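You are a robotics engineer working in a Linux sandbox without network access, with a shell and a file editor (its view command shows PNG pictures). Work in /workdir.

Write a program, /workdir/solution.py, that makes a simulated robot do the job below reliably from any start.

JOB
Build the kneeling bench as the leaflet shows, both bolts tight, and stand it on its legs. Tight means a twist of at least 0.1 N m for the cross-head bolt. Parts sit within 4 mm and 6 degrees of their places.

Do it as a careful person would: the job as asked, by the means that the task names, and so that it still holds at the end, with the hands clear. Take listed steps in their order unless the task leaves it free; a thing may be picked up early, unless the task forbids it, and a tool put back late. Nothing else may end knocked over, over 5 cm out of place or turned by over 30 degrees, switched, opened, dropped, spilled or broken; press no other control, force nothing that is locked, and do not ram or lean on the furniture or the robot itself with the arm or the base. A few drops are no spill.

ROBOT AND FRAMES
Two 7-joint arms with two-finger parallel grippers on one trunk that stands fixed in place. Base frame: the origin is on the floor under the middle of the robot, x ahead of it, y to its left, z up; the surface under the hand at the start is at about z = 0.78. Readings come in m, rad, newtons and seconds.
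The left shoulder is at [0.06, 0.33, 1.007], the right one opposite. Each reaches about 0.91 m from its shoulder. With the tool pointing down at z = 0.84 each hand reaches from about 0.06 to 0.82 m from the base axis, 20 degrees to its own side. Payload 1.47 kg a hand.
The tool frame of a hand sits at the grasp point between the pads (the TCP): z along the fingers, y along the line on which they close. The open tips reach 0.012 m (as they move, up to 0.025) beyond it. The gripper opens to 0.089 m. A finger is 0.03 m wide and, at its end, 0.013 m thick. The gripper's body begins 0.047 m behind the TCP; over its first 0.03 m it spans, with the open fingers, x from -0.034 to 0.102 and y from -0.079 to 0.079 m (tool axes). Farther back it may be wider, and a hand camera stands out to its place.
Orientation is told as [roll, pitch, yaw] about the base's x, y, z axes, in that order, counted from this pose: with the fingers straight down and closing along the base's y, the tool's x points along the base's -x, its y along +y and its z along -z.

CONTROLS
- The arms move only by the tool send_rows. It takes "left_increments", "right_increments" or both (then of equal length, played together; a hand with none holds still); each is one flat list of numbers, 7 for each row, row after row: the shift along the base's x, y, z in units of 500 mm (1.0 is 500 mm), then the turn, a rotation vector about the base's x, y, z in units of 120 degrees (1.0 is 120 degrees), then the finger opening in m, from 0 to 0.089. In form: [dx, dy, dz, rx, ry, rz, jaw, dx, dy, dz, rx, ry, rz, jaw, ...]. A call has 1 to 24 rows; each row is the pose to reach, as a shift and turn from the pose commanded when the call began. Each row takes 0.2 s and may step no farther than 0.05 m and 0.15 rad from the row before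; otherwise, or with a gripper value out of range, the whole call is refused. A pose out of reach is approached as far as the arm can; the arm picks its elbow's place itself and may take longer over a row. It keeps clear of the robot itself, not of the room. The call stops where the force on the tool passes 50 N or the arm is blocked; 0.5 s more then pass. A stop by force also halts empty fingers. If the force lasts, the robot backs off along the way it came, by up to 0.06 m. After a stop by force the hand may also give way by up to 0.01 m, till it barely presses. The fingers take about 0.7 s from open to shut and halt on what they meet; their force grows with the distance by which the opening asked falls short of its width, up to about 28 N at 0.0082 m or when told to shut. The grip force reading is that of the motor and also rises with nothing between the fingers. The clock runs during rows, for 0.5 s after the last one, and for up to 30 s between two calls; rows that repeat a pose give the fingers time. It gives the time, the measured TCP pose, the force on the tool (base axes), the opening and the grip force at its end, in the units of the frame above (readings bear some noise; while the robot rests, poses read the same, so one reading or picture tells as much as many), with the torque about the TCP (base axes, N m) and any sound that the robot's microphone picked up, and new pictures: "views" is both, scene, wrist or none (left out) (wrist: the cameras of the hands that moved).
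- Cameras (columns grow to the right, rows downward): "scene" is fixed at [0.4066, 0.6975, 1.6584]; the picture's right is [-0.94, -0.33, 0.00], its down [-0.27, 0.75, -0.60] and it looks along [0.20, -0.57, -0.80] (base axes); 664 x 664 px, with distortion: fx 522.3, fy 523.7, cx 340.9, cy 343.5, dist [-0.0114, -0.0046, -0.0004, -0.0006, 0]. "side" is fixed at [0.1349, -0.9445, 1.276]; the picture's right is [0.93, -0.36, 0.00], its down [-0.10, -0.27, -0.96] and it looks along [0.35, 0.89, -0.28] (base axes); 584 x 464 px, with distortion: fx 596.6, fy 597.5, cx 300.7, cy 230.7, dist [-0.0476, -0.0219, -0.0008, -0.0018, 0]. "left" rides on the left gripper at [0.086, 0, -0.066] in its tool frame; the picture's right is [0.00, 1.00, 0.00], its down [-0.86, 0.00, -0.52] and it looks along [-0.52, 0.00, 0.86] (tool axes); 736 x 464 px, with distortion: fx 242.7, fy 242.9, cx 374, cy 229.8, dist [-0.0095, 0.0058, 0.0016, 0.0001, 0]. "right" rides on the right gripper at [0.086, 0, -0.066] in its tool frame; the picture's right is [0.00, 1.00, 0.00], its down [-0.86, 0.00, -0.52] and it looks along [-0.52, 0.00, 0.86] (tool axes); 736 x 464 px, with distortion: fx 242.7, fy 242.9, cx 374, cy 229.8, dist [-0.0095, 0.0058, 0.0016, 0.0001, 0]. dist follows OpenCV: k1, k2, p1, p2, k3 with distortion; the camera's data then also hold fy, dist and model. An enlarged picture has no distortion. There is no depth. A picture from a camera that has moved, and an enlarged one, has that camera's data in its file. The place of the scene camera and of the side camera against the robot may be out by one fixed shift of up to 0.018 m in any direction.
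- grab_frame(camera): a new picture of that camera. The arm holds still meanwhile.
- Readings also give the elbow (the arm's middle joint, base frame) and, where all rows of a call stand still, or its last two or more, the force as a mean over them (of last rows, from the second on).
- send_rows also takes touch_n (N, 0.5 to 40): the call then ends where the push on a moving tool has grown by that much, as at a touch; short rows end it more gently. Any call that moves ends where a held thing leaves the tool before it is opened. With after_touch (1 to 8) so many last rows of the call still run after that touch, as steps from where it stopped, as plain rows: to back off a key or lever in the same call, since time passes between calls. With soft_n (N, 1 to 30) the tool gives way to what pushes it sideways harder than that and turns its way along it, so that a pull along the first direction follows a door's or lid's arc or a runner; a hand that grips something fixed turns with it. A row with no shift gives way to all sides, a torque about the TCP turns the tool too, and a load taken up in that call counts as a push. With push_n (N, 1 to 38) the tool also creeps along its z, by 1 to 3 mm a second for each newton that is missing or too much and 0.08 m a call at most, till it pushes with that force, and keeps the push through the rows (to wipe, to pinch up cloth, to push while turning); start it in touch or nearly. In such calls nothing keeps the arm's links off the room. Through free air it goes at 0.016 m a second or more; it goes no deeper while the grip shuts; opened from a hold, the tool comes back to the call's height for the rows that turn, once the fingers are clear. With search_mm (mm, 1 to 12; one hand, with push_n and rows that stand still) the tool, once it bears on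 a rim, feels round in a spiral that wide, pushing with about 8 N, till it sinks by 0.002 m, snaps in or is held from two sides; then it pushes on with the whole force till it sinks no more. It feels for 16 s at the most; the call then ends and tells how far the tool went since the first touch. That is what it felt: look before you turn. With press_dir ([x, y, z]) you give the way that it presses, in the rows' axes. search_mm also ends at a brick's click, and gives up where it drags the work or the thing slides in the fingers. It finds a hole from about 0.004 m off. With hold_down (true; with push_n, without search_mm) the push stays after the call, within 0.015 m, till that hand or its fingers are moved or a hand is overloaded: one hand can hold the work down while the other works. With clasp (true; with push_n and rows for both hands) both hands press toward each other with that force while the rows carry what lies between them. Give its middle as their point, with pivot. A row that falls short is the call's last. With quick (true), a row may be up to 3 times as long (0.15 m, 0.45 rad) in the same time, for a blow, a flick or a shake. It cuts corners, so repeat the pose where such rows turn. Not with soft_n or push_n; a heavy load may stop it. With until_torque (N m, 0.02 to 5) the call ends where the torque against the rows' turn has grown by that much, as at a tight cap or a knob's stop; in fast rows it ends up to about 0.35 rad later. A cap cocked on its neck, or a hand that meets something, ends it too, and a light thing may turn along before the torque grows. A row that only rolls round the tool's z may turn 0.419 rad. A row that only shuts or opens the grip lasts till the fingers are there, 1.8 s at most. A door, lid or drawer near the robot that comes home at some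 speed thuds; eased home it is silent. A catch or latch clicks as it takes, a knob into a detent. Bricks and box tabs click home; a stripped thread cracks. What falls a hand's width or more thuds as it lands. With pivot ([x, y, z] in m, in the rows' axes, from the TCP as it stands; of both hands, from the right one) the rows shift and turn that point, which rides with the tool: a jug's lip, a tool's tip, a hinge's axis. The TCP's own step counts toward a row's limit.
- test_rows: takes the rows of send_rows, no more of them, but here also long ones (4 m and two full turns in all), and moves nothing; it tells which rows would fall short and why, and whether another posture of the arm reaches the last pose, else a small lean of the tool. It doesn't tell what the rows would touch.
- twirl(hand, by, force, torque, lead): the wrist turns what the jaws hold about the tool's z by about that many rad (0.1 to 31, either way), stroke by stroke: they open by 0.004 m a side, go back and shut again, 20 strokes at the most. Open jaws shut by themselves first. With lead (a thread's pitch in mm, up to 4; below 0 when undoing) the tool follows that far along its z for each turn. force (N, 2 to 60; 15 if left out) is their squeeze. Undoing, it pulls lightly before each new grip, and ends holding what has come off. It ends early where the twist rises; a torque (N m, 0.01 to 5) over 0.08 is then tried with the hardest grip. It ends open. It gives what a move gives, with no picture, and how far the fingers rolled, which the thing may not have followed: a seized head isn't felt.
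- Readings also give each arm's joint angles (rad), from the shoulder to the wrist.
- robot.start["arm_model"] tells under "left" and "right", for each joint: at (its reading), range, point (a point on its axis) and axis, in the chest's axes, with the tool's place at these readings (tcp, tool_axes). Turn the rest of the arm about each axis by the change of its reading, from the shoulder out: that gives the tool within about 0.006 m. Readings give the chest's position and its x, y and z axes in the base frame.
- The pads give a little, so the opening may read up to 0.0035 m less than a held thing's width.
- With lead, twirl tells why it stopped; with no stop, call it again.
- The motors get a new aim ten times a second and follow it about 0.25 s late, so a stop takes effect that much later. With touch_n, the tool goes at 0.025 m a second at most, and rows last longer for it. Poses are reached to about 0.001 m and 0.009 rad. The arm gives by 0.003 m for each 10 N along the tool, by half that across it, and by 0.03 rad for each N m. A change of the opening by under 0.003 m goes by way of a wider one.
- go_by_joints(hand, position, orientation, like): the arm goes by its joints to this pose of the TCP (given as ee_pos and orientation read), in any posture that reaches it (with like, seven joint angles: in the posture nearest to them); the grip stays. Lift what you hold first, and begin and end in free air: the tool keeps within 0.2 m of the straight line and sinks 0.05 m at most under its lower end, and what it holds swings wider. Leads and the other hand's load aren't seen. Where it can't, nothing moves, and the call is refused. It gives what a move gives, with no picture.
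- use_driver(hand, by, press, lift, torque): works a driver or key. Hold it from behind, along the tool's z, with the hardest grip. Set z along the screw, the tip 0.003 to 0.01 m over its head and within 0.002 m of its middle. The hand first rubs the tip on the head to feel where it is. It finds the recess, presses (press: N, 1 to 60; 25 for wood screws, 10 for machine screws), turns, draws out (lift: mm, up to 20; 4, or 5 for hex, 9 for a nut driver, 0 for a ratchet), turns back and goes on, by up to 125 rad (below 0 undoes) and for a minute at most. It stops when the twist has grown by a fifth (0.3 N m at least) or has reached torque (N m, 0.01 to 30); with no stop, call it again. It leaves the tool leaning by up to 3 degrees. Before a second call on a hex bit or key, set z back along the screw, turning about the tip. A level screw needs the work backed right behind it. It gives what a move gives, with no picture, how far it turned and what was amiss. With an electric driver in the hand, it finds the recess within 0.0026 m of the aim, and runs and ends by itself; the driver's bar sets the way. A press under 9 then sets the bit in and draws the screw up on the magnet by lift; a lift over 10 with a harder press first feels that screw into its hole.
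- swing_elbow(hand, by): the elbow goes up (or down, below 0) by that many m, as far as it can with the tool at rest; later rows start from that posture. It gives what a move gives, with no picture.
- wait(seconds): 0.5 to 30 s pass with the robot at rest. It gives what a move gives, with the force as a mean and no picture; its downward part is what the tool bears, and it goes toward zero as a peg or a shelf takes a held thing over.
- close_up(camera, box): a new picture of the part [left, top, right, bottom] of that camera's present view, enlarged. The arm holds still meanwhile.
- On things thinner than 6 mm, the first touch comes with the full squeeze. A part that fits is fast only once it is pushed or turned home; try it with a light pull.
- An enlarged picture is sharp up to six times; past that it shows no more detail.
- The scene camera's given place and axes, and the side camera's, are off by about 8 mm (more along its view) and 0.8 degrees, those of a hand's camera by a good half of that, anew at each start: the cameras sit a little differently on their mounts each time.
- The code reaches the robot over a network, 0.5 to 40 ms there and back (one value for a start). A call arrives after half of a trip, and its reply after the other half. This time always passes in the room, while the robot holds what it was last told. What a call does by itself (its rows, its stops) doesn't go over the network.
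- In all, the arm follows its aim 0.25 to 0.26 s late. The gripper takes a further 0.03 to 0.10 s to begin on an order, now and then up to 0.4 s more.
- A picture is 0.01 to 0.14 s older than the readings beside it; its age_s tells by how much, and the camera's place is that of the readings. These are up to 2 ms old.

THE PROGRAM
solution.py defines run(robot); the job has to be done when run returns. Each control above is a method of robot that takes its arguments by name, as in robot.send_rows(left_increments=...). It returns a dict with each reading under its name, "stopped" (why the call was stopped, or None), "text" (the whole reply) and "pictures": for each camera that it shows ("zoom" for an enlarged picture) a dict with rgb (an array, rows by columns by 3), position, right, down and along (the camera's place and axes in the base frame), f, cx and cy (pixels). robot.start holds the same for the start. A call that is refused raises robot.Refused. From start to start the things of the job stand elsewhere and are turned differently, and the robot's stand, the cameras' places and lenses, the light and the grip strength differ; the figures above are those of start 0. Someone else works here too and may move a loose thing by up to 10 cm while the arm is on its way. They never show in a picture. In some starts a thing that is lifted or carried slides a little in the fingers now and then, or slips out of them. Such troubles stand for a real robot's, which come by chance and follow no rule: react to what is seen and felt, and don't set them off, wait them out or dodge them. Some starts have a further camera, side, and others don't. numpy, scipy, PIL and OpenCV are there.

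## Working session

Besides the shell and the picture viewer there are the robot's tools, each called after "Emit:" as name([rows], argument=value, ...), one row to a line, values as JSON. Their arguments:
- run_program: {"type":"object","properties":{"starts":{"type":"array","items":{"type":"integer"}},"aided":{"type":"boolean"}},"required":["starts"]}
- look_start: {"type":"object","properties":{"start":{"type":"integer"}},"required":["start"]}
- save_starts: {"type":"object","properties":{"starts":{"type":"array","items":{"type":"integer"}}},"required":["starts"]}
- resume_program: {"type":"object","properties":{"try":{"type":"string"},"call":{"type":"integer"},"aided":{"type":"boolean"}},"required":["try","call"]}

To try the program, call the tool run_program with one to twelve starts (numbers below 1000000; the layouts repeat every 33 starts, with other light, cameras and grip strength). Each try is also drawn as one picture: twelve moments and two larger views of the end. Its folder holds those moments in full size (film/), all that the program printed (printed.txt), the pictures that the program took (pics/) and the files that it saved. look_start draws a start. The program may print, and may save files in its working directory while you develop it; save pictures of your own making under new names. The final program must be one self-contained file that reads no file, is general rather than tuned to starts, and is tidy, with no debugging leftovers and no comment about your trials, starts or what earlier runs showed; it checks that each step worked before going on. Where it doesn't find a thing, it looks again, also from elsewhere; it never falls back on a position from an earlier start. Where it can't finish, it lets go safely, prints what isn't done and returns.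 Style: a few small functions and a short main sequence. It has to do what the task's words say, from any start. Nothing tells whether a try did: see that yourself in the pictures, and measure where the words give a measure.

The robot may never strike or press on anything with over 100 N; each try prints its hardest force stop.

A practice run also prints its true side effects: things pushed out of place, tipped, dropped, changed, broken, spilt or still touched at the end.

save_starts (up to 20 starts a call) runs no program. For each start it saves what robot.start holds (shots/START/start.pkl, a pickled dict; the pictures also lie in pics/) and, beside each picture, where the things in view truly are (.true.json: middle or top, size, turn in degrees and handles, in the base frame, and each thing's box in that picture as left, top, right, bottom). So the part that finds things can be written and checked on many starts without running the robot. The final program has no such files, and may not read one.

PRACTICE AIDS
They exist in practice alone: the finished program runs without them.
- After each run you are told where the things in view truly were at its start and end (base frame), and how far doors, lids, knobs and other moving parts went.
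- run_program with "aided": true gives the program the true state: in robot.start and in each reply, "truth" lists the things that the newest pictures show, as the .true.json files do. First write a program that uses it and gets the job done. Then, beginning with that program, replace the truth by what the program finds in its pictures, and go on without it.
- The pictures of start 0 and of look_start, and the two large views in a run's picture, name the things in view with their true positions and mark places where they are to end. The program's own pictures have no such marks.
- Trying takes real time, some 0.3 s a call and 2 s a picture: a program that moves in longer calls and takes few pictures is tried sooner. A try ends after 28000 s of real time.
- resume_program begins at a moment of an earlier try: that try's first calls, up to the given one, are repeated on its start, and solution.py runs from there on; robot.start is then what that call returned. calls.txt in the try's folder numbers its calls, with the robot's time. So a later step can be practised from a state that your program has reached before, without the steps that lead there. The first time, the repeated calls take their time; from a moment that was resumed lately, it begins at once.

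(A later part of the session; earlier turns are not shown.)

```bash
cd /workdir; cat src/f_sight.py
```

```text
# ---------------------------------------------------------------- finding things

CELL = 0.0002


def ring_mean(image, outer, inner=0.0):
    """For each cell of a patch, the mean over a ring round it."""
    n = int(outer / CELL) + 2
    r = np.hypot(*np.mgrid[-n:n + 1, -n:n + 1])
    weights = np.clip(outer / CELL - r + 0.5, 0, 1) * (np.clip(r - inner / CELL + 0.5, 0, 1) if inner else 1)
    return cv2.filter2D(image, -1, (weights / weights.sum()).astype(np.float32))


def peak(score, near, reach):
    """The point within reach, to a fraction of a cell, at which a patch round a point is greatest; and that value."""
    rim = len(score) // 2 - round(reach / CELL)
    i, j = np.add(np.unravel_index(np.argmax(score[rim:-rim, rim:-rim]), np.array(score.shape) - 2 * rim), rim)
    fine = [0.5 * (a - c) / min(a - 2 * b + c, -1e-9) for a, b, c in (score[i - 1:i + 2, j], score[i, j - 1:j + 2])]
    return near + [*((np.array([i, j]) + np.clip(fine, -1, 1) - len(score) // 2) * CELL), 0], score[i, j]


def patch(view, near, reach):
    """The colours on a level grid round a point."""
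    colours = view.sample(view.rgb.astype(np.float32), grid(flat(near), reach + 0.009, CELL))
    return np.where(np.isnan(colours), np.median(view.rgb, axis=(0, 1)).astype(np.float32), colours)


def find_insert(view, near, reach):
    """A brass ring round a dark hole, within reach of a point; gives the point and the match."""
    red, green, blue = patch(view, near, reach).transpose(2, 0, 1)
    light, yellow = np.log(red + green + blue + 30), (green - blue) / (red + 20)
    ring = ring_mean(yellow, 0.0064, 0.0048) - ring_mean(yellow, 0.0080, 0.0064)
    dark = ring_mean(light, 0.0062, 0.0042) - ring_mean(light, 0.0027)
    return peak(ring * np.clip(dark, 0, 0.6) / 0.6, near, reach)


def find_head(view, near):
    """The bright steel rim of a bolt's head close to a point; gives the point and the match."""
    steel = np.log(patch(view, near, 0.012) + 6) @ np.float32([-1, 0, 2])
    return peak(ring_mean(steel, 0.0051, 0.0036) - ring_mean(steel, 0.0067, 0.0051), near, 0.012)


def find_hole(view, near, radius=0.004, reach=0.02):
    """A dark hole in wood close to a point; gives the point and the match."""
    light = np.log(patch(view, near, reach).sum(2) + 30)
    return peak(ring_mean(light, radius + 0.0035, radius + 0.001) - ring_mean(light, radius), near, reach)


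def agreed(views, finder, near, least):
    """Where several views agree on a feature, close to a point and at its height; None if they do not."""
    points = [point for view in views for point, match in [finder(view, near)] if match > least]
    return np.mean(points, axis=0) if len(points) > 1 and np.ptp(points, axis=0).max() < 0.006 else None


def keeps_its_turn(hand):
    """Whether a hand has a load and sees the table as it is, so that it need not swing the load to look."""
    return hand.held is not None and (hand.pose @ hand.mount).z[2] < -0.6


def look_down(rig, point):
    """A wide and an enlarged picture of the table round a point, by the hand that has a load or else the nearer one."""
    hand = min(rig.hands, key=lambda hand: length(point - hand.shoulder) - bool(hand.held))
    tool = tool_down(at_height(point, 1.15), heading(point - hand.shoulder), 0.54)
    if keeps_its_turn(hand):
        tool = Pose(at_height(point, 1.19), hand.pose.R)
    tool = hand.drawn_in(tool + -0.04 * at_height(tool.x, 0), 0.03)
    if strain(hand, [tool], hand.jaw, hand.obstacles(hand)) < np.inf:
        travel(hand, tool)
    return [hand.look(), hand.look(at_height(point, TABLE) + 0.04 * unit(at_height(hand.pose.x, 0)), 0.2)]


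def find(rig, views, part, area, half, how=search):
    """Search an area for a part, with more pictures from other places for as long as it does not show."""
    for spot in ((0, 0), (0.5, 0.3), (-0.5, 0.3), (0.4, -0.4), (-0.4, -0.4), None):
        if how(rig, views, part, area, half):
            return
        if spot:
            views += look_down(rig, area @ [*np.multiply(spot, half), 0])
    raise Trouble(f"the {part.kind.name} is not to be seen")


def see_inserts(hand, reach):
    """The view, the place on the seat and the point in the room of each insert that the hand sees."""
    seat, seen = hand.rig.seat, []
    for insert in INSERTS:
        view = hand.look(seat.pose @ insert, 0.025)
        point, match = find_insert(view, seat.pose @ insert, reach)
        blockers = np.concatenate([part.boxes for part in hand.rig.parts if part is not seat])
        if match > 0.03 and view.shows(point + 0.008 * np.array([X, -X, Y, -Y]), blockers).all():
            seen.append((view, insert, point))
    return seen


def calibrate(hand):
    """Find how the hand's camera sits on its mount, and the seat, from several views of the two inserts."""
    seat, seen = hand.rig.seat, []

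    def errors(x):
        pose = flat([x[6], x[7], SEAT_TOP + x[9]], x[8])
        for view, _, _ in seen:
            view.adjust(x[:6])
        misses = [1000 * (view.pixels(pose @ insert) - pixel) / view.f for view, insert, pixel in seen]
        return np.r_[np.ravel(misses), 1500 * x[9], 100 * x[:3], 70 * x[3:6]]

    for along, height, yaw in ((0.15, 0.27, 0), (-0.15, 0.27, 0), (0, 0.25, -1.3 * hand.sign),
                               (0, 0.05, -1.35), (0, 0.05, 1.35)):
        pose = tool_down(seat.pose @ [along * hand.sign, 0, height], heading(-seat.pose.y) + yaw)
        if height < 0.1 and strain(hand, [pose], OPEN, hand.rig.boxes()) == np.inf:
            continue
        travel(hand, hand.drawn_in(pose))
        seen += [(view, insert, view.pixels(point)) for view, insert, point in see_inserts(hand, 0.022)]
        if len(seen) < 2:
            raise Trouble("the seat's inserts are not to be seen")
        start = np.r_[hand.fix, seat.pose.p[:2], heading(seat.pose.x), 0]
        result = least_squares(errors, start, x_scale=0.001, loss="soft_l1", f_scale=2.0)
        hand.fix = result.x[:6]
        seat.put(flat([*result.x[6:8], SEAT_TOP], result.x[8]))


def find_seat(rig):
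    views = [hand.look() for hand in rig.hands]
    for hand in rig.hands:
        hand.move(hand.drawn_in(hand.pose.at_height(max(hand.pose.p[2], 1.1))))
    seat = Part(SEAT, rig.front)
    find(rig, views, seat, rig.front, (0.45, 0.25))
    rig.parts.append(seat)
    rig.front = seat.pose
    for hand in rig.hands[::-1]:
        calibrate(hand)


def survey(rig):
    """Find all the other things, which stand behind and beside the seat."""
    spots = ((0.38, 0.0), (0.28, -0.2), (0.14, -0.2), (0.03, -0.12), (-0.16, -0.15))
    views = [view for spot in spots for view in look_down(rig, rig.front @ [*spot, 0])]
    for kind, height in ((MAT, TABLE), (POWER_DRIVER, DRIVER_TIP), (DRIVER, DRIVER_TIP), (LEG, LEG_FOOT), (LEG, LEG_FOOT),
                         (BAR, TABLE + 0.009), (BOLT, TABLE + 0.039), (BOLT, TABLE + 0.039)):
        part = Part(kind, flat(UP * height))
        find(rig, views, part, rig.front @ Pose([0.1, -0.2, 0]), (0.45, 0.32))
        rig.parts.append(part)
    left, right = sorted((leg.pose.p for leg in rig.all(LEG)), key=lambda point: -point @ rig.front.x)
    driver, beside = rig.one(DRIVER), rig.one(POWER_DRIVER).pose.p
    rig.parts += [Part(HOLDER, flat(at_height(left + 0.06 * unit(right - left), TABLE), heading(right - left))),
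                  Part(TOOL_BLOCK, flat(at_height((driver.pose.p + beside) / 2, TABLE), heading(beside - driver.pose.p))),
                  Part(SHAFT, driver.pose)]
    rig.one(SHAFT).put(driver.pose, driver)
    rig.driver_home = driver.pose


# ---------------------------------------------------------------- keeping track of things

def belongs(rig, part):
    """Whether a part is where the leaflet puts it on the seat; for the bar, at least through one leg."""
    local = rig.seat.pose.inv @ part.pose
    if part.kind is LEG:
        foot = np.array([LEG.lead, np.negative(LEG.lead)])
        return any(length(local @ foot - foot - slot).max() < 0.007 for slot in SLOTS) and local.z[2] > 0.98
    if part.kind is BAR and abs(local.x[0]) > 0.98:
        to_legs = (SLOTS[:, 0] - local.p[0]) / local.x[0]
        return any(abs(far) < 0.19 and length((local @ (far * X) - UP * MORTISE)[1:]) < 0.009 for far in to_legs)
    return part.kind is BOLT and length(local.p - INSERTS - UP * 0.035).min() < 0.007 and local.z[2] > 0.95


def head_shows(views, bolt):
    return any(match > 0.7 and length(point - bolt.pose.p) < 0.004
               for view in views for point, match in [find_head(view, bolt.pose.p)])


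def find_in_bench(rig, views, part, reach, least):
    """Try the poses that a part can keep in the bench, within reach of its last place; true if it is in one."""
    seat, before = rig.seat, part.pose
    nests = [seat.pose @ nest for nest in part.kind.nests if length(seat.pose @ nest.p - before.p) < reach]
    if not nests or (part.kind is BOLT and part.fitted):
        nests = [before]
    play = np.r_[shifts(seat.pose.x * (0.007 if part.kind is BAR else 0.002), seat.pose.y * 0.002), turns(UP * 0.015)]
    match, number = likeliest(rig, views, part, [(nest, play, 0) for nest in nests])
    if match < least or (part.kind is BOLT and not head_shows(views, part)):
        part.put(before, part.carrier)
        return False
    part.put(nests[number] if part.kind is LEG else part.pose)
    part.put(part.pose, seat if belongs(rig, part) else None)
    return True


def locate(rig, part, views=()):
    """Find a part that has left its place, however it has come to rest nearby."""
    part.lost, area = True, flat(part.middle, heading(rig.front.x))
    views = [*views, *(view for side in (0.07, -0.07) for view in look_down(rig, area @ (side * X)))]
    if not (part.kind.nests and find_in_bench(rig, views, part, 0.1, SURE + 0.08)):
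        find(rig, views, part, area, 0.2, search_fallen)
        part.put(part.pose, rig.seat if belongs(rig, part) else None)
    part.lost = False


def sight(hand, part):
    """Check the place of a part from above its grip."""
    views = [hand.look(), hand.look(corners_of(part.boxes), 0.02)]
    spin = 0 if part.kind.turns > 4 and part.pose.z[2] > 0.9 else min(0.2, 0.014 / part.size)
    if refit(hand.rig, views, part, level_motions(0.012, spin), 10) < SURE:
        locate(hand.rig, part, views)


def sight_askew(hand, views):
    """See whether the held bolt, of which the pads have only the low head, hangs to one side."""
    bolt, side = hand.held, hand.pose.y
    motions = np.r_[turns(cross(side, bolt.pose.z) * 0.1), shifts(side * 0.001)]
    motion, match, _ = fit(hand.rig, views, [bolt], motions, bolt.pose.p)
    if match > SURE and length(turn_vector(motion.R)) > 0.02:
        bolt.put(bolt.pose.turned(turn_vector(motion.R), bolt.pose.p), hand)


def sight_held(hand):
    """See whether the held part has slid down or turned between the pads."""
    part, tool = hand.held, hand.pose
    views = [hand.look(), hand.look(part.pose @ [part.kind.lead, np.multiply(part.kind.lead, (1, -1, 1))], 0.04)]
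    if part.kind is BOLT:
        sight_askew(hand, views)
    (across, down, pitch), before, pads, up = part.kind.slip, part.pose, tool @ (0.012 * UP), way_up(tool)
    play = np.r_[shifts(tool.y * 0.002), turns(tool.x * 0.015, tool.z * 0.015)]
    step = min(pitch, 0.007 / length(part.lead - pads))
    slips = np.r_[shifts(up * down, cross(tool.y, up) * across), turns(tool.y * step), play / 3]
    doubt = 0.09 if part.kind is LEG or part.kind is BOLT else 0.02  # these two show little of their pitch
    starts = [(before, play, 0), (before, np.r_[slips[:1], play / 2], 0.03)]
    starts += [(before.turned(tool.y * k * step, pads), slips, doubt) for k in range(-int(pitch / step), int(pitch / step) + 1)]
    match, slid = likeliest(hand.rig, views, part, starts, pads)
    motion = part.pose @ before.inv if slid else Pose()
    shift, swing = motion @ pads - pads, turn_vector(motion.R) @ tool.y
    part.put(before.turned(tool.y * swing, pads) + (shift - (shift @ tool.y) * tool.y), hand)
    if match < 0.38:
        part.lost = True
        raise Trouble(f"the {part.kind.name} has turned in the fingers")


def seat_stays(hand):
    """Whether the seat still looks best where it is thought to be."""
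    rig, views = hand.rig, [hand.look()]
    here, near = (fit(rig, views, [rig.seat] + rig.fitted(LEG), level_motions(reach, 5 * reach), rig.seat.middle)[1]
                  for reach in (0.001, 0.012))
    return here > max(near - 0.04, SURE - 0.05)


def sight_seat(hand, views):
    """Check the seat's place by its outline and, where they show, by its inserts."""
    rig, seat = hand.rig, hand.rig.seat
    motion, match, _ = fit(rig, views, [seat] + rig.fitted(LEG), level_motions(0.01, 0.05), seat.middle, 10)
    if match < SURE:
        return locate(rig, seat, views)
    seat.put(motion @ seat.pose)
    seen = see_inserts(hand, 0.005)
    if len(seen) == 2:
        seat.put(flat(at_height((seen[0][2] + seen[1][2]) / 2, SEAT_TOP), heading(seen[1][2] - seen[0][2])))
    elif seen:
        seat.put(seat.pose + (seen[0][2] - seat.pose @ seen[0][1]))


def inspect(hand, kind=None):
    """Look the work over from above: where the seat is, and whether the parts of a kind sit as they should."""
    rig, seat = hand.rig, hand.rig.seat
    for _ in range(3):
        before = seat.pose
        tool = tool_down(before @ [0.02 * hand.sign, 0.03, 0.27], heading(-before.y), 0.25)
        travel(hand, hand.drawn_in(Pose(tool.p + UP * 0.07, hand.pose.R) if keeps_its_turn(hand) else tool))
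        views = [hand.look(), hand.look(before @ (INSERTS + UP * 0.03), 0.03)]
        sight_seat(hand, views)
        if seat.pose.near(before, 0.012):
            break
    for part in rig.fitted(kind):
        if not find_in_bench(rig, views, part, 0.04, SURE + 0.05 * (kind is LEG)):
            locate(rig, part, views)


def sight_tip(hand, target):
    """Find the held driver's shiny tip against three different grounds; gives the pictures of a target taken on the way."""
    rig, driver, tool, views, of_target = hand.rig, hand.held, hand.pose, [], []
    for side in (-0.038, 0.038, 0):
        hand.move(hand.drawn_in(tool + (side * tool.y - 0.012 * at_height(tool.x, 0)), 0.002))
        views.append(hand.look(driver.pose @ [0.02 * UP, -0.01 * UP], 0.03))
        of_target.append(hand.look(target, 0.035))
    riding = [copy.copy(views[-1]) for _ in views]
    for rider, view in zip(riding, views):
        rider.colours = view.colours
    motion, match, _ = fit(rig, riding, rig.all(SHAFT), turns(tool.y * 0.05, tool.x * 0.02), hand.pose.p)
    if match > SURE:
        driver.put(motion @ driver.pose, hand)
    return of_target
```

```bash
cd /workdir; cat src/b_parts.py src/d_plan.py
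```

```text
# ---------------------------------------------------------------- the things of the job

def edges(corners, rounding, spacing):
    """Points along the edges of a convex body less its rounding, each with its tangent and its faces' normals."""
    corners = np.array(corners, float)
    hull, rows = ConvexHull(corners - rounding * np.sign(corners - corners.mean(0))), []
    for (i, k), j in np.ndenumerate(hull.neighbors):
        normals = hull.equations[[i, j], :3]
        a, b = hull.points[np.delete(hull.simplices[i], k)]
        if i < j and normals[0] @ normals[1] < 0.999:
            count = int(np.ceil(np.sqrt(length(b - a) / spacing)))
            rows += [[a + (b - a) * (n + 0.5) / count, unit(b - a), *normals] for n in range(count)]
    return np.array(rows)


def corners_of(boxes):
    boxes = np.reshape(boxes, (-1, 4, 3))
    return (boxes[:, :1] + np.array(list(itertools.product((-1, 1), repeat=3))) @ boxes[:, 1:]).reshape(-1, 3)


def rod(*rings, without=0):
    """The edges of a round body through rings of some radius and height, without its top (1) or bottom (-1)."""
    angles = np.linspace(0, 2 * np.pi, 16, endpoint=False)
    rows = edges([(r * np.cos(a), r * np.sin(a), z) for a in angles for r, z in rings], 0, 0.001)
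    return rows[(without * rows[:, 2:, 2]).max(1) < 0.99]


def rims(hollow, *frames):
    """The edges round a hollow's top, for each frame that has one in its x-y plane: points, tangents and normals."""
    rows = hollow[(hollow[:, 2, 2] > 0.99) != (hollow[:, 3, 2] > 0.99)]
    rows[:, 2:] = UP
    return np.concatenate([placed(rows, frame) for frame in frames])


def pit(half_x, half_y):
    return edges(corners_of(box(half_x, half_y, (-0.01, 0))), 0, 0.001)


# The seat's frame lies on its upturned face, x to the robot's left and y toward the robot.
SEAT_TOP, LEG_FOOT, DRIVER_TIP = TABLE + 0.02, TABLE + 0.014, TABLE + 0.006
SLOT_DEPTH, LEG_FACE = 0.012, 0.009
SLOTS = np.array([[-0.16, 0, -SLOT_DEPTH], [0.16, 0, -SLOT_DEPTH]])
INSERTS = np.array([[-0.085, 0, 0], [0.085, 0, 0]])
BAR_HOLES = INSERTS + UP * 0.009
MORTISE, BAR_RESTS, BAR_TOP = 0.020, 0.019, 0.028
BOLT_LOOSE, BOLT_TIGHT, PITCH, RECESS = 0.0375, 0.032, 0.001, 0.0033

# boxes: for keeping clear; turns: like poses about z; lead: the point that enters an opening first;
# slip: how far it may move in the fingers (across, down, in pitch); rests: the ways it may lie about;
# nests: the poses that it can keep in the bench, in the seat's frame.
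Kind = namedtuple("Kind", "name boxes looks turns lead slip rests nests", defaults=(None, 1, (0, 0, 0), None, (), ()))
# tone: weights for the logarithms of red, green and blue that give a high sum on the thing and a low one on the table.
Looks = namedtuple("Looks", "edges rounding tone marks least", defaults=(np.zeros((0, 4, 3)), 0.3))
CHERRY, RED, YELLOW, GREEN, STEEL = np.float32([(16, -24, 8), (2, -2, 0), (-3, 6, -3), (-4, 4, 0), (-5, 0, 3.7)])

SEAT_BOX, BAR_BOX, POWER_BOX = box(0.21, 0.08, (-0.02, 0)), box(0.183, 0.018, 0.009), box(0.021, 0.021, (0.111, 0.22))
LEG_CORNERS = [(x, y, z) for x in (-0.009, 0.009) for y, z in ((-0.065, 0), (0.065, 0), (0.065, 0.156), (-0.065, 0.174))]
BAR_CORNERS = corners_of([box(0.171, 0.018, 0.009), box(0.183, 0.015, 0.006)])
SLOT_RIMS = rims(pit(0.0095, 0.0655), *(Pose(at_height(slot, 0)) for slot in SLOTS))
MORTISE_RIMS = rims(pit(0.01, 0.019), *(Pose([side * LEG_FACE, 0, 0.032], turn(side * Y * np.pi / 2)) for side in (-1, 1)))
HOLE_RIMS = rims(rod((0.0033, -0.01), (0.0033, 0)), *map(Pose, BAR_HOLES))
BOLT_EDGES = np.concatenate([rod((0.0046, 0), (0.0054, -0.001), (0.0054, -0.004)),
                             rod((0.0029, -0.012), (0.0029, -0.0375), (0.0015, -0.039), without=1)])
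HANDLE_EDGES = np.concatenate([rod((0.0117, 0.0892), (0.0117, 0.1), without=1),
                               rod((0.0108, 0.106), (0.0135, 0.13), (0.0145, 0.165), (0.0125, 0.186), (0.0095, 0.19), without=-1)])
# Places of the bar's middle along the seat: its nose meets the first leg, the first push ends, it meets the second.
FIRST_LEG, THROUGH, SECOND_LEG = -0.352, -0.135, -0.032
ON_SIDE, STANDING, ON_EDGE = np.radians(95.9), np.radians(172.1), turn(X * np.pi / 2)
PROFILE = np.array([(0, y, z) for y, z in ((0.08, 0), (-0.08, 0), (0.08, -0.02), (-0.08, -0.02),
                                           (0.065, 0.144), (-0.065, 0.162))])


def rolled(angle, clear=0.0):
    """The seat's frame with the bench rolled toward the robot by an angle, centred over a place on the table."""
    R = turn(-angle * X)
    outline = PROFILE @ R.T
    return Pose([0, -(outline[:, 1].min() + outline[:, 1].max()) / 2, clear - outline[:, 2].min()], R)


def in_mortise(end, along):
    """The bar's pose on the seat with its middle so far along, coming from one end (-1 or 1)."""
    return flat([-end * along, 0, MORTISE], 0 if end < 0 else np.pi)


def bar_rests(end, along):
    """The bar's pose once it is let go: level in both legs, else with its longer end hanging down."""
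    pose, inside = in_mortise(end, along) + UP * (BAR_RESTS - MORTISE), along - FIRST_LEG - 2 * LEG_FACE
    if along < -0.169:
        return pose.turned(pose.y * -min(0.11, 0.03 / (0.366 - inside)), np.array([end * (0.16 + LEG_FACE), 0, 0.01]))
    return pose.turned(pose.y * 0.01 / inside * (along < SECOND_LEG), np.array([end * (0.16 - LEG_FACE), 0, 0.01]))


def lying(*ways):
    """Poses on a level top, for each height above it and turn about y."""
    return [Pose(UP * height, turn(Y * angle)) for height, angle in ways]


SEAT = Kind("seat", [SEAT_BOX], Looks(edges(corners_of(SEAT_BOX), 0.003, 0.0005), 0.003, CHERRY, SLOT_RIMS),
            2, rests=[rolled(angle) for angle in (0, 0.2, ON_SIDE, STANDING)])
LEG = Kind("leg", [box(0.009, 0.065, (0, 0.174))], Looks(edges(LEG_CORNERS, 0.0015, 0.0003), 0.0015, CHERRY, MORTISE_RIMS),
           1, (0, 0.065, 0), (0.008, 0.03, 0.07), lying((0, 0), (0.009, np.pi / 2), (0.009, -np.pi / 2)),
           [pose for slot in SLOTS for pose in (Pose(slot), Pose(slot + UP * SLOT_DEPTH), *(
               Pose(slot).turned(side * 0.092 * X, slot - side * Y * 0.065) for side in (-1, 1)))])
BAR = Kind("locking bar", [BAR_BOX], Looks(edges(BAR_CORNERS, 0.001, 0.0005), 0.001, CHERRY, HOLE_RIMS),
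           2, (0.183, 0, 0), (0.006, 0.008, 0.15), lying((0.009, 0)) + [Pose(UP * 0.018, ON_EDGE)],
           [bar_rests(end, along) for end in (-1, 1) for along in np.arange(-0.336, 0.005, 0.012)])
BOLT = Kind("bolt", [box(0.0045, 0.0045, (-0.039, 0))], Looks(BOLT_EDGES, 0, STEEL),
            24, (0, 0, -0.039), (0.0004, 0.005, 0.25), lying((0.039, 0), (0.0056, 1.5)),
            [Pose(insert + UP * height) for insert in INSERTS for height in (BOLT_LOOSE, 0.05, 0.067)])
DRIVER = Kind("driver", [box(0.0125, 0.0125, (0.09, 0.19))], Looks(HANDLE_EDGES, 0, YELLOW),
              24, (0, 0, 0), (0.001, 0.025, 0.005), lying((0.009, 1.535)))
SHAFT = Kind("shaft", [box(0.003, 0.003, (0, 0.09))], Looks(rod((0.0006, 0), (0.0028, 0.01), (0.0028, 0.025), without=1), 0, STEEL))
POWER_DRIVER = Kind("electric driver", [POWER_BOX, box(0.013, 0.013, (0, 0.111))],
                    Looks(edges(corners_of(POWER_BOX), 0.006, 0.0003), 0.0057, RED), 4)
TOOL_BLOCK = Kind("tool block", [box(0.095, 0.035, (0, 0.07))])
HOLDER = Kind("leg holder", [box(0.095, 0.08, (0, 0.03))])
MAT = Kind("mat", [box(0.305, 0.09, (0, 0.125))],
           Looks(edges(corners_of(box(0.305, 0.085, (0.03, 0.05))), 0, 0.002), 0, GREEN, least=0.15), 2)
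TABLE_TOP = Kind("table", [box(1.5, 1.5, (-0.1, 0))])


class Part:
    """A thing on the table, or one that rides on a carrier: a hand or the seat."""

    def __init__(self, kind, pose):
        self.kind, self.lost, self.source = kind, False, pose
        self.put(pose)

    def put(self, pose, carrier=None):
        self.carrier, self.local = carrier, carrier.pose.inv @ pose if carrier else pose

    pose = property(lambda self: self.carrier.pose @ self.local if self.carrier else self.local)
    boxes = property(lambda self: placed(self.kind.boxes, self.pose))
    middle = property(lambda self: self.boxes[0, 0])
    lead = property(lambda self: self.pose @ self.kind.lead)
    size = property(lambda self: length(self.kind.boxes[0][1:]).max())
    fitted = property(lambda self: isinstance(self.carrier, Part))

    def goes_with(self, thing):
        return thing is self or thing is self.carrier or (isinstance(self.carrier, Part) and self.carrier.goes_with(thing))

    def alike(self, pose):
        """The poses in which the part looks and fits the same as in this one."""
        return [pose @ flat(yaw=2 * np.pi * k / self.kind.turns) for k in range(self.kind.turns)]


# ---------------------------------------------------------------- choosing grips and ways

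TRAVEL, CARRY = 1.05, TABLE + 0.04
Grip = namedtuple("Grip", "pose cost width jaw")
Plan = namedtuple("Plan", "cost hand grip ways")


def pinch(point, yaw, lean, width, jaw, aside=0.0, frame=Pose()):
    """A grip whose lowest fingertip corner is level with a point that lies aside in the pads."""
    tool = tool_down((0, 0, 0), yaw, lean)
    rise = FINGER_HALF * abs(np.sin(lean)) + aside * np.sin(lean)
    return Grip(frame @ (tool + (point + UP * rise - tool @ [aside, 0, FINGERTIP])), 8 * lean ** 2, width, jaw)


def strain(hand, poses, jaw, obstacles):
    """How awkward some poses are for a hand; infinite if one is out of reach or touches something."""
    reach = np.array([hand.spare_reach(pose) for pose in poses])
    roll = np.abs([hand.roll(pose) for pose in poses])
    if reach.min() < 0.005 or roll.max() > 2.7:
        return np.inf
    free = gaps(np.concatenate([hand.boxes(pose, jaw) for pose in poses]), obstacles)
    if free.min() < 0.0015:
        return np.inf
    return (0.02 / reach.min()) ** 2 + (roll.max() / 2.3) ** 4 + np.sum((0.008 / free) ** 2)


def best_ways(hand, part, grip, stations, budget=np.inf):
    """One way (a list of the part's poses) from each station, such that a grip suits them all; after their cost."""
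    others, chains = hand.obstacles(part), [(0.0, [], None)]
    for station in stations:
        longer = []
        for way in station:
            poses = [pose @ grip.pose for pose in way]
            own = 0 if poses[0].near(hand.pose, 1e-6) else strain(hand, poses, grip.jaw, others)
            yaw = hand.roll(poses[0]) + heading(hand.wrist(poses[0]))
            longer.append(min(((cost + own + (0.1 * (yaw - last) ** 2 if ways else 0), ways + [way], yaw)
                               for cost, ways, last in chains), key=first))
        chains = [chain for chain in longer if chain[0] < budget]
        if not chains:
            return np.inf, None
    return min(chains, key=first)[:2]


def choose(rig, part, grips, rise, *stations, source=None):
    """The hand and grip that serve best to take a part and then at all stations, each of which offers several ways."""
    hands, starts = rig.hands, upright_ways(part, source or part.pose, rise)
    if part.carrier and not source:
        starts = starts[:1]
        if not part.fitted:
            hands, starts = [part.carrier], [[part.pose]]
            grips = [Grip(part.local.inv, 0, part.carrier.opening, part.carrier.wide)]
    best = Plan(np.inf, None, None, None)
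    for grip, hand in itertools.product(sorted(grips, key=lambda grip: grip.cost), hands):
        if grip.cost < best.cost:
            extra, ways = best_ways(hand, part, grip, (starts, *stations), best.cost - grip.cost)
            if ways:
                best = Plan(grip.cost + extra, hand, grip, ways)
    return best


def upright_ways(part, pose, rise):
    return [[alike, alike + UP * rise / 2, alike + UP * rise] for alike in part.alike(pose)]


def crowding(rig, part, pose):
    """How close a part would come to other things in a pose; infinite if it would touch them."""
    free = gaps(placed(part.kind.boxes, pose), rig.boxes(part))
    return np.sum((0.01 / free) ** 2) if free.min() > 0.005 else np.inf


def detours():
    """Ways round things, cheapest first: extra height, a midpoint's shift, the turn's share on reaching and leaving it."""
    sides = [np.zeros(3)] + [far * flat(yaw=k * np.pi / 4).x for far in (0.08, 0.16, 0.26, 0.36) for k in range(8)]
    shares = {(0.5, 0.5): 0, (0, 0): 0.03, (1, 1): 0.03, (0, 1): 0.08}
    options = itertools.product((0, 0.015, 0.035, 0.06, 0.1, 0.14, 0.175, 0.23), sides, shares)
    return sorted(options, key=lambda option: 2.5 * option[0] + length(option[1]) + shares[option[2]])


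def route(hand, goal):
    """Poses that take a hand to a goal, in reach and clear of all things, with its load over the table."""
    rig, start = hand.rig, hand.pose
    load, obstacles = rig.riders(hand), hand.obstacles(hand)

    def room(pose):
        carried = placed(load, pose)
        free = gaps(np.concatenate([hand.boxes(pose, hand.jaw), carried]), obstacles)
        if not len(load):
            return free
        return np.r_[free, gaps(carried, TRUNK), 0.07 - (rig.front.inv @ carried[0, 0])[1]]

    if len(load):
        hanging = placed(load, start)
        floor = CARRY + start.p[2] - (hanging[:, 0, 2] - np.abs(hanging[:, 1:, 2]).sum(1)).min()
    else:
        floor = TRAVEL if length((goal.p - start.p)[:2]) > 0.12 else max(start.p[2], goal.p[2])
    at_ends = np.minimum(room(start), room(goal)) - 0.002
    spin, speed = hand.spin_to(goal), 0.12 if len(load) else 0.22
    swing = turn_vector(goal.R @ (turn(UP * spin) @ start.R).T)
    for margin, (rise, side, shares) in itertools.product((0.018, 0.008), detours()):
        over, onto = (hand.drawn_in(end.at_height(max(end.p[2], floor + rise)), 0.004) for end in (start, goal))
        middle = [hand.drawn_in(Pose((over.p + onto.p) / 2 + side, turn(share * swing) @ turn(UP * share * spin) @ start.R))
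                  for share in shares]
        stops, spins = [start, over, *middle, onto, goal], spin * np.diff([0, 0, *shares, 1, 1])
        poses = [pose for a, b, part in zip(stops, stops[1:], spins) if not a.near(b, 1e-4)
                 for pose in glide(a, b, speed, part)]
        mixed = [pose for k in (3, 1, 5, 0, 2, 4) for pose in poses[k::6]]
        if all(hand.spare_reach(pose) > 0 and np.all(room(pose) >= np.minimum(margin, at_ends)) for pose in mixed):
            return poses
    raise Trouble(f"no free way for the {hand.side} hand")


def fly(hand, goal):
    """Follow a route in stretches with the elbow up, where it is clear of the table and close to the body."""
    poses = route(hand, goal)
    summit = len(poses) - np.argmax([round(pose.p[2], 3) for pose in poses[::-1]] or [0])
    stops = sorted({*np.linspace(0, summit, summit // 11 + 2).astype(int), len(poses)})
    for start, end in zip(stops, stops[1:]):
        hand.raise_elbow()
        hand.follow(poses[start:end])


def park(hand):
    if not hand.held and not hand.pose.near(hand.rest, 0.03):
        fly(hand, hand.rest)


def travel(hand, goal):
    park(hand.other)
    fly(hand, goal)
```

```bash
cd /workdir; cat src/c_robot.py
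```

```text
# ---------------------------------------------------------------- the robot
# Tool axes: z along the fingers, y along their closing, x toward the hand's camera.

DOWNWARD = np.diag([-1.0, 1.0, -1.0])
MOUNT = np.array([0.0864, 0.0, -0.0661])
SHOULDERS = {"left": np.array([0.06, 0.33, 1.007]), "right": np.array([0.06, -0.33, 1.007])}
UPPER_ARM, FOREARM, WRIST_LENGTH, WRIST_OFFSET = 0.298, 0.351, 0.247, 0.076
TRUNK = np.array([box((-0.1, 0.17), (side * 0.22, side * 0.44), (0.7, 1.35)) for side in (-1, 1)])
OPEN, FINGERTIP, FINGER_HALF = 0.089, 0.0245, 0.016
WANTED_STOPS = {"touch_n": "as much as was asked", "until_torque": "torque"}


def tool_down(point, yaw, lean=0.0):
    """Fingers down with the camera toward yaw; lean tips the fingers toward the camera's side."""
    return Pose(point, turn(UP * (yaw + np.pi)) @ DOWNWARD @ turn(Y * lean))


def tool_yaw(pose):
    """The camera's side of the tool, once the tool is swung straight down."""
    swing = unit(cross(pose.z, -UP)) * np.arccos(np.clip(-pose.z[2], -1, 1))
    return heading(turn(swing) @ pose.x)


def way_up(tool):
    """The direction nearest to straight up in which fingers slide along what lies between them."""
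    return unit(UP - tool.y[2] * tool.y)


@functools.lru_cache
def gripper_boxes(jaw):
    boxes = [box(0.036, 0.054, (-0.155, -0.0505)), box((-0.062, -0.035), 0.019, (-0.125, -0.083)),
             box((0.035, 0.113), 0.02, (-0.135, -0.066)), box(0.046, 0.046, (-0.3, -0.155))]
    for thick, along in ((0.013, (-0.015, FINGERTIP)), (0.026, (-0.035, -0.015)), (0.038, (-0.09, -0.033))):
        boxes += [box(FINGER_HALF, (side * jaw / 2, side * (jaw / 2 + thick)), along) for side in (-1, 1)]
    return np.array(boxes)


class View:
    """A picture and its camera."""

    def __init__(self, picture, shift=np.zeros(3), fix=np.zeros(6), in_front=np.zeros((0, 4, 3))):
        self.rgb, self.in_front = picture["rgb"], in_front
        axes = np.array([picture["right"], picture["down"], picture["along"]]).T
        self.mounted = Pose(picture["position"] - shift, Rotation.from_matrix(axes).as_matrix())
        self.f = np.array([picture["f"], picture.get("fy", picture["f"])])
        self.centre = np.array([picture["cx"], picture["cy"]])
        self.dist = picture.get("dist", np.zeros(5))
        self.size = np.array(self.rgb.shape[1::-1])
        self.adjust(fix)

    def adjust(self, fix):
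        self.camera = self.mounted @ Pose(fix[:3], turn(fix[3:]))

    def pixels(self, points):
        local = (np.asarray(points) - self.camera.p) @ self.camera.R
        n = np.clip(local[..., :2] / np.maximum(local[..., 2:], 1e-6), -2.5, 2.5)
        k1, k2, p1, p2, k3 = self.dist
        a, b = n[..., 0], n[..., 1]
        r2 = np.minimum(a * a + b * b, 4.0)
        skew = np.stack([2 * p1 * a * b + p2 * (r2 + 2 * a * a), p1 * (r2 + 2 * b * b) + 2 * p2 * a * b], -1)
        return (n * (1 + r2 * (k1 + r2 * (k2 + r2 * k3)))[..., None] + skew) * self.f + self.centre

    def colours(self):
        return np.log(cv2.GaussianBlur(self.rgb.astype(np.float32), (0, 0), 0.7) + 6)

    def table_tone(self, tone):
        """A tone's value on the table, which is the least red of the woods in the picture."""
        colours = self.colours[::4, ::4].reshape(-1, 3)
        steps = -np.diff(colours)
        wood = colours[np.all((steps > 0.15) & (steps < 0.9), axis=1)] if steps.max() > 0.15 else colours
        return np.median(wood[wood @ CHERRY <= np.median(wood @ CHERRY)] @ tone)

    def shows(self, points, blockers):
        """Which points lie in the picture, hidden neither by the gripper nor by other boxes."""
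        boxes, pixels = np.concatenate([self.in_front, blockers]), self.pixels(points)
        axes = boxes[:, 1:] / np.square(boxes[:, 1:]).sum(2, keepdims=True)
        start = np.einsum("bij,bj->bi", axes, self.camera.p - boxes[:, 0])
        step = np.tensordot(points - self.camera.p, axes, (-1, 2)) + 1e-12
        enter, leave = ((-np.sign(step) - start) / step).max(-1), ((np.sign(step) - start) / step).min(-1)
        hidden = ((enter < leave) & (enter < 0.995) & (enter > 0.02)).any(-1)
        return ~hidden & np.all((pixels >= 3) & (pixels < self.size - 4), axis=-1)

    def sample(self, image, points, outside=np.nan):
        """The image's values at a two-dimensional array of points in the room."""
        grid = self.pixels(points).astype(np.float32)
        return cv2.remap(image, grid[..., 0], grid[..., 1], cv2.INTER_LINEAR,
                         borderMode=cv2.BORDER_CONSTANT, borderValue=(outside,) * 3)


class Hand:
    """One arm with its gripper and camera."""

    def __init__(self, rig, side):
        self.rig, self.side, self.shoulder = rig, side, SHOULDERS[side]
        self.sign = 1 if side == "left" else -1
        self.jaw = self.wide = min(self.opening, OPEN)
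        self.fix, self.shifts = np.zeros(6), []
        self.lens = View(rig.reading["pictures"][side])
        self.mount = Pose(MOUNT, self.pose.R.T @ self.lens.camera.R)

    def read(self, name):
        return np.array(self.rig.reading[f"{self.side}_{name}"])

    opening = property(lambda self: float(self.read("opening")))
    other = property(lambda self: next(hand for hand in self.rig.hands if hand is not self))
    held = property(lambda self: next((part for part in self.rig.parts if part.carrier is self), None))

    @property
    def pose(self):
        return Pose(self.read("ee_pos"), Rotation.from_euler("xyz", self.read("orientation")).as_matrix() @ DOWNWARD)

    @property
    def rest(self):
        """A pose beside the work, and no farther out than need be."""
        out = np.clip(0.6 + self.sign * self.rig.front.p[1], 0.42, 0.55)
        return tool_down([0.3, self.sign * out, 1.15], self.sign * 1.0)

    def wrist(self, pose):
        """The wrist joint's place, counted from the shoulder."""
        arm = pose.p - WRIST_LENGTH * pose.z - self.shoulder
        return arm - WRIST_OFFSET * unit(arm - (arm @ pose.z) * pose.z)

    def roll(self, pose):
        """About the last joint's angle at a pose: 0 with the camera on the far side."""
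        return wrap(tool_yaw(pose) - heading(self.wrist(pose)))

    def spare_reach(self, pose):
        """How far the wrist is from the nearer of its outer and inner limits."""
        distance = length(self.wrist(pose))
        return min(UPPER_ARM + FOREARM - distance, distance - 0.14)

    def drawn_in(self, pose, spare=0.02):
        """The pose, brought level toward the shoulder until it is in reach."""
        while length(self.wrist(pose)) > UPPER_ARM + FOREARM - spare and length(self.wrist(pose)[:2]) > 0.1:
            pose = pose + -0.005 * unit(at_height(self.wrist(pose), 0))
        return pose

    def boxes(self, pose, jaw):
        """The room that the gripper and the forearm take up, with the elbow only half raised."""
        wrist = self.wrist(pose)
        along = (UPPER_ARM ** 2 - FOREARM ** 2 + wrist @ wrist) / (2 * length(wrist))
        elbow = along * unit(wrist) + UP * 0.5 * np.sqrt(max(UPPER_ARM ** 2 - along ** 2, 0))
        half, side = (wrist - elbow) / 2, unit(cross(wrist - elbow, UP + 1e-6))
        forearm = [self.shoulder + elbow + half, half, 0.045 * side, 0.045 * cross(unit(half), side)]
        return np.concatenate([placed(gripper_boxes(jaw), pose), [forearm]])

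    def obstacles(self, without):
        """All things but those that go with this hand or a part, and the other arm if a load keeps it in place."""
        arm = [self.other.boxes(self.other.pose, self.other.opening)] if self.other.held not in (None, without) else []
        return np.concatenate([self.rig.boxes(without), *arm])

    def spin_to(self, goal):
        """The turn about the vertical to a goal that stays within the last joint's range."""
        joint = self.sign * self.read("joint angles")[6]
        roll = joint + wrap(self.roll(self.pose) - joint)
        return self.roll(goal) - roll + wrap(heading(self.wrist(goal)) - heading(self.wrist(self.pose)))

    def rows(self, poses):
        now = self.pose
        return {f"{self.side}_increments": [
            float(value) for pose in poses for value in
            (*(pose.p - now.p) / 0.5, *turn_vector(pose.R @ now.R.T) / np.radians(120), self.jaw)]}

    def follow(self, poses, **options):
        """Play the poses; true if a touch or twist that was asked for ended them. Any other stop is trouble."""
        while poses:
            lead_in = glide(self.pose, poses[0], 0.245)[:-1]
            poses = lead_in + poses
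            count = min(24, len(poses))
            reply = self.rig.call("send_rows", **self.rows(poses[:count]), **options)
            stopped = reply["stopped"]
            if stopped and any(option in options and words in stopped for option, words in WANTED_STOPS.items()):
                return True
            if "out of reach" in reply["text"]:
                count = max((k + 1 for k in range(len(lead_in), count) if self.pose.near(poses[k], 0.008)), default=0)
            if stopped or not count:
                raise Trouble(f"the {self.side} arm stopped: {stopped or 'out of reach'}")
            poses = poses[count:]
        return False

    def move(self, goal, speed=0.1, pivot=None, **options):
        return self.follow(glide(self.pose, goal, speed, pivot=pivot), **options)

    def shift(self, offset, speed=0.1, **options):
        return self.move(self.pose + offset, speed, **options)

    def settle(self, goal, point=None):
        """Go to a nearby pose, then shift until the tool, or a point that goes with it, is where it should be."""
        arm = np.zeros(3) if point is None else goal.inv @ point
        if not self.pose.near(goal, 0.0012):
            self.move(goal, 0.06)
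        error = goal @ arm - self.pose @ arm
        if np.abs(error).max() > 0.0006:
            self.shift(0.9 * error)

    def raise_elbow(self):
        line, elbow = unit(self.wrist(self.pose)), self.read("elbow") - self.shoulder
        aside = elbow - (elbow @ line) * line
        highest = length(aside) * length(line[:2])
        if aside[2] < 0.85 * highest - 0.01:
            self.rig.call("swing_elbow", hand=self.side, by=float(0.97 * highest - aside[2]))

    def grip(self, jaw):
        self.jaw = jaw
        self.follow([self.pose])

    def look(self, points=None, margin=0.0):
        """A picture from this hand, enlarged round the points if there are any."""
        if points is None:
            picture = self.rig.robot.grab_frame(camera=self.side)["pictures"][self.side]
        else:
            self.lens.camera, size = self.pose @ self.mount, self.lens.size
            pixels = self.lens.pixels(np.atleast_2d(points))
            pad = margin * self.lens.f[0] / length(np.atleast_2d(points) - self.lens.camera.p)[:, None]
            low, high = (pixels - pad).min(0), (pixels + pad).max(0)
            half = np.clip(((high - low) / size).max(), 1 / 6, 0.98) * size / 2
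            middle = np.clip((low + high) / 2, half, size - half)
            corners = [int(value) for value in (*(middle - half), *(middle + half))]
            picture = self.rig.robot.close_up(camera=self.side, box=corners)["pictures"]["zoom"]
        self.shifts.append(picture["position"] - self.pose @ MOUNT)
        return View(picture, np.median(self.shifts[-15:], axis=0), self.fix, self.boxes(self.pose, self.opening))


class Rig:
    """The robot with its latest readings, and the things that it knows of."""

    def __init__(self, robot):
        self.robot, self.reading = robot, robot.start
        self.hands = [Hand(self, side) for side in SHOULDERS]
        self.parts = [Part(TABLE_TOP, flat(UP * TABLE))]
        self.front, self.driver_home, self.tight = flat([0.42, 0, SEAT_TOP], np.pi / 2), None, []

    seat = property(lambda self: self.one(SEAT))

    def call(self, name, **arguments):
        self.reading = getattr(self.robot, name)(**arguments)
        return self.reading

    def all(self, kind):
        return [part for part in self.parts if part.kind is kind]

    def one(self, kind):
        return self.all(kind)[0]

    def fitted(self, kind):
        return [part for part in self.all(kind) if part.fitted]

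    def boxes(self, without=None):
        """The boxes of all things but those that go with a hand or part."""
        return np.concatenate([part.boxes for part in self.parts if not (without and part.goes_with(without))])

    def riders(self, carrier):
        """The boxes of all that goes with a hand or part, in its own frame."""
        boxes = [part.boxes for part in self.parts if part.goes_with(carrier)]
        return placed(np.concatenate(boxes or [np.zeros((0, 4, 3))]), carrier.pose.inv)
```

```bash
cd /workdir; tail -40 runs/051_start199/log.txt | cut -c1-260; tail -20 runs/051_start199/printed.txt | cut -c1-200
```

```text
743 1112.3 back_away left [ 0.2813 -0.1642  0.9721] lean 1.31 roll -0.5 q7 0.4 jaw 0.0201
743 1112.3 recover
743 1112.3 PRINT Trouble with standing the bench up: the left arm stopped: out of reach
743 1112.3 ['run', 'recover', 'back_away', 'shift', 'move', 'follow']
743 1112.3 FAIL r/spy.py", line 57, in g
    try: return f(*a,**k)
                ~^^^^^^^^
  File "/workdir/core.py", line 1811, in recover
    back_away(hand)
    ~~~~~~~~~^^^^^^
  File "/workdir/spy.py", line 57, in g
    try: return f(*a,**k)
                ~^^^^^^^^
  File "/workdir/core.py", line 1799, in back_away
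    hand.shift(-UP * 0.12, 0.025, touch_n=3)
    ~~~~~~~~~~^^^^^^^^^^^^^^^^^^^^^^^^^^^^^^
  File "/workdir/core.py", line 466, in shift
    return self.move(self.pose + offset, speed, **options)
           ~~~~~~~~~^^^^^^^^^^^^^^^^^^^^^^^^^^^^^^^^^^^^^^
  File "/workdir/core.py", line 463, in move
    return self.follow(glide(self.pose, goal, speed, pivot=pivot), **options)
           ~~~~~~~~~~~^^^^^^^^^^^^^^^^^^^^^^^^^^^^^^^^^^^^^^^^^^^^^^^^^^^^^^^
  File "/workdir/core.py", line 458, in follow
    raise Trouble(f"the {self.side} arm stopped: {stopped or 'out of reach'}")
core.Trouble: the left arm stopped: out of reach

During handling of the above exception, another exception occurred:

Traceback (most recent call last):
  File "/workdir/spy.py", line 64, in run
    try: core.run(SPY); log('END')
         ~~~~~~~~^^^^^
  File "/workdir/core.py", line 1850, in run
    print(f"Trouble with {STEPS[done][0]}: {trouble}")
    ~~~~~^^^^^^^^^^^^^^^^^^^^^^^^^^^^^^^^^^^^^^^^^^^^^
  File "/workdir/watch.py", line 55, in print_
    if TROUBLES[0]>=LIMIT[0] or time.time()-T0>LIMIT[1]: raise Abort()
                                                         ^^^^^^^^^^^^^
watch.Abort

Trouble with setting the legs: forced drop
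#5 locate leg moved 48.2 err [0.5 0.1 0. ] yaw 93.6/-86.0 tilt 0.0/0 q [0.38, 0.14] max 0.64
#25 held locking bar moved 6.3 err [-0.7 -0.  -6.3] yaw -30.8/-31.0 tilt 4.1/0 q [0.6, 0.6] max 0.6
screw False 0.814; screw False 0.814; screw True 0.813; screw True 0.812; Trouble with standing the bench up: the left arm stopped: out of reach
Trouble with standing the bench up: the left arm stopped: out of reach
Trouble with standing the bench up: the left arm stopped: out of reach
Trouble with standing the bench up: the left arm stopped: out of reach
FAIL Abort() ['print_']
sim 1112 real 1928
```

```bash
cd /workdir; grep -n "stand_up" runs/051_start199/log.txt | head -3; n=$(grep -n "stand_up" runs/051_start199/log.txt | head -1 | cut -d: -f1); sed -n "$n,\$p" runs/051_start199/log.txt | grep -v '^ ' | head -60 | cut -c1-240; tail -25 runs/051_start199/calls.txt | cut -c1-250
```

```text
324:737 1107.3 ['run', 'stand_up', 'roll_bench', 'follow']
737 1107.3 ['run', 'stand_up', 'roll_bench', 'follow']
738 1108.2      l {'touch_n': 3} [0.2813, -0.1642, 0.9721] F [0.3, -0.6, -11.2] M [0.13, 0.55, 0.01] jaw 0.0201 left hand out of reach, approached as far as the arm can: row 2 (row 2: the arm would meet the robot's body; short by 0.007 m an
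739 1109.0      l {'touch_n': 3} [0.2813, -0.1642, 0.9721] F [-0.3, 0.0, -11.1] M [0.17, 0.55, 0.0] jaw 0.0201 left hand out of reach, approached as far as the arm can: row 1 (row 1: the arm would meet the robot's body; short by 0.012 m and
739 1109.0 back_away left [ 0.2813 -0.1642  0.9721] lean 1.31 roll -0.5 q7 0.4 jaw 0.0201
739 1109.0 recover
739 1109.0 PRINT Trouble with standing the bench up: the left arm stopped: out of reach
739 1109.0 ['run', 'recover', 'back_away', 'shift', 'move', 'follow']
740 1109.9      l {'touch_n': 3} [0.2813, -0.1642, 0.9721] F [-0.3, -0.3, -11.2] M [0.15, 0.59, -0.01] jaw 0.0201 left hand out of reach, approached as far as the arm can: row 2 (row 2: the arm would meet the robot's body; short by 0.007 m 
741 1110.7      l {'touch_n': 3} [0.2813, -0.1642, 0.9721] F [-0.3, -0.4, -11.2] M [0.15, 0.54, -0.04] jaw 0.0201 left hand out of reach, approached as far as the arm can: row 1 (row 1: the arm would meet the robot's body; short by 0.011 m 
741 1110.7 back_away left [ 0.2813 -0.1642  0.9721] lean 1.31 roll -0.5 q7 0.4 jaw 0.0201
741 1110.7 recover
741 1110.7 PRINT Trouble with standing the bench up: the left arm stopped: out of reach
741 1110.7 ['run', 'recover', 'back_away', 'shift', 'move', 'follow']
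742 1111.6      l {'touch_n': 3} [0.2813, -0.1642, 0.9721] F [-0.7, 0.7, -11.0] M [0.14, 0.57, 0.0] jaw 0.0201 left hand out of reach, approached as far as the arm can: row 2 (row 2: the arm would meet the robot's body; short by 0.007 m and
743 1112.3      l {'touch_n': 3} [0.2813, -0.1642, 0.9721] F [-0.9, -0.3, -11.3] M [0.13, 0.57, 0.01] jaw 0.0201 left hand out of reach, approached as far as the arm can: row 1 (row 1: the arm would meet the robot's body; short by 0.011 m a
743 1112.3 back_away left [ 0.2813 -0.1642  0.9721] lean 1.31 roll -0.5 q7 0.4 jaw 0.0201
743 1112.3 recover
743 1112.3 PRINT Trouble with standing the bench up: the left arm stopped: out of reach
743 1112.3 ['run', 'recover', 'back_away', 'shift', 'move', 'follow']
743 1112.3 FAIL r/spy.py", line 57, in g
core.Trouble: the left arm stopped: out of reach

During handling of the above exception, another exception occurred:

Traceback (most recent call last):
watch.Abort

719 1080.4 s test_rows
720 1080.4 s test_rows
721 1080.5 s test_rows
722 1080.6 s test_rows
723 1081.8 s swing_elbow
724 1083.0 s send_rows
725 1088.3 s send_rows
726 1090.4 s send_rows
727 1090.5 s grab_frame
728 1090.5 s close_up
729 1091.8 s send_rows
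730 1095.9 s send_rows
731 1096.7 s send_rows
732 1097.8 s send_rows
733 1098.5 s send_rows
734 1099.4 s send_rows
735 1105.5 s send_rows
736 1106.6 s send_rows
737 1107.3 s send_rows
738 1108.2 s send_rows
739 1109.0 s send_rows
740 1109.9 s send_rows
741 1110.7 s send_rows
742 1111.6 s send_rows
743 1112.3 s send_rows
```

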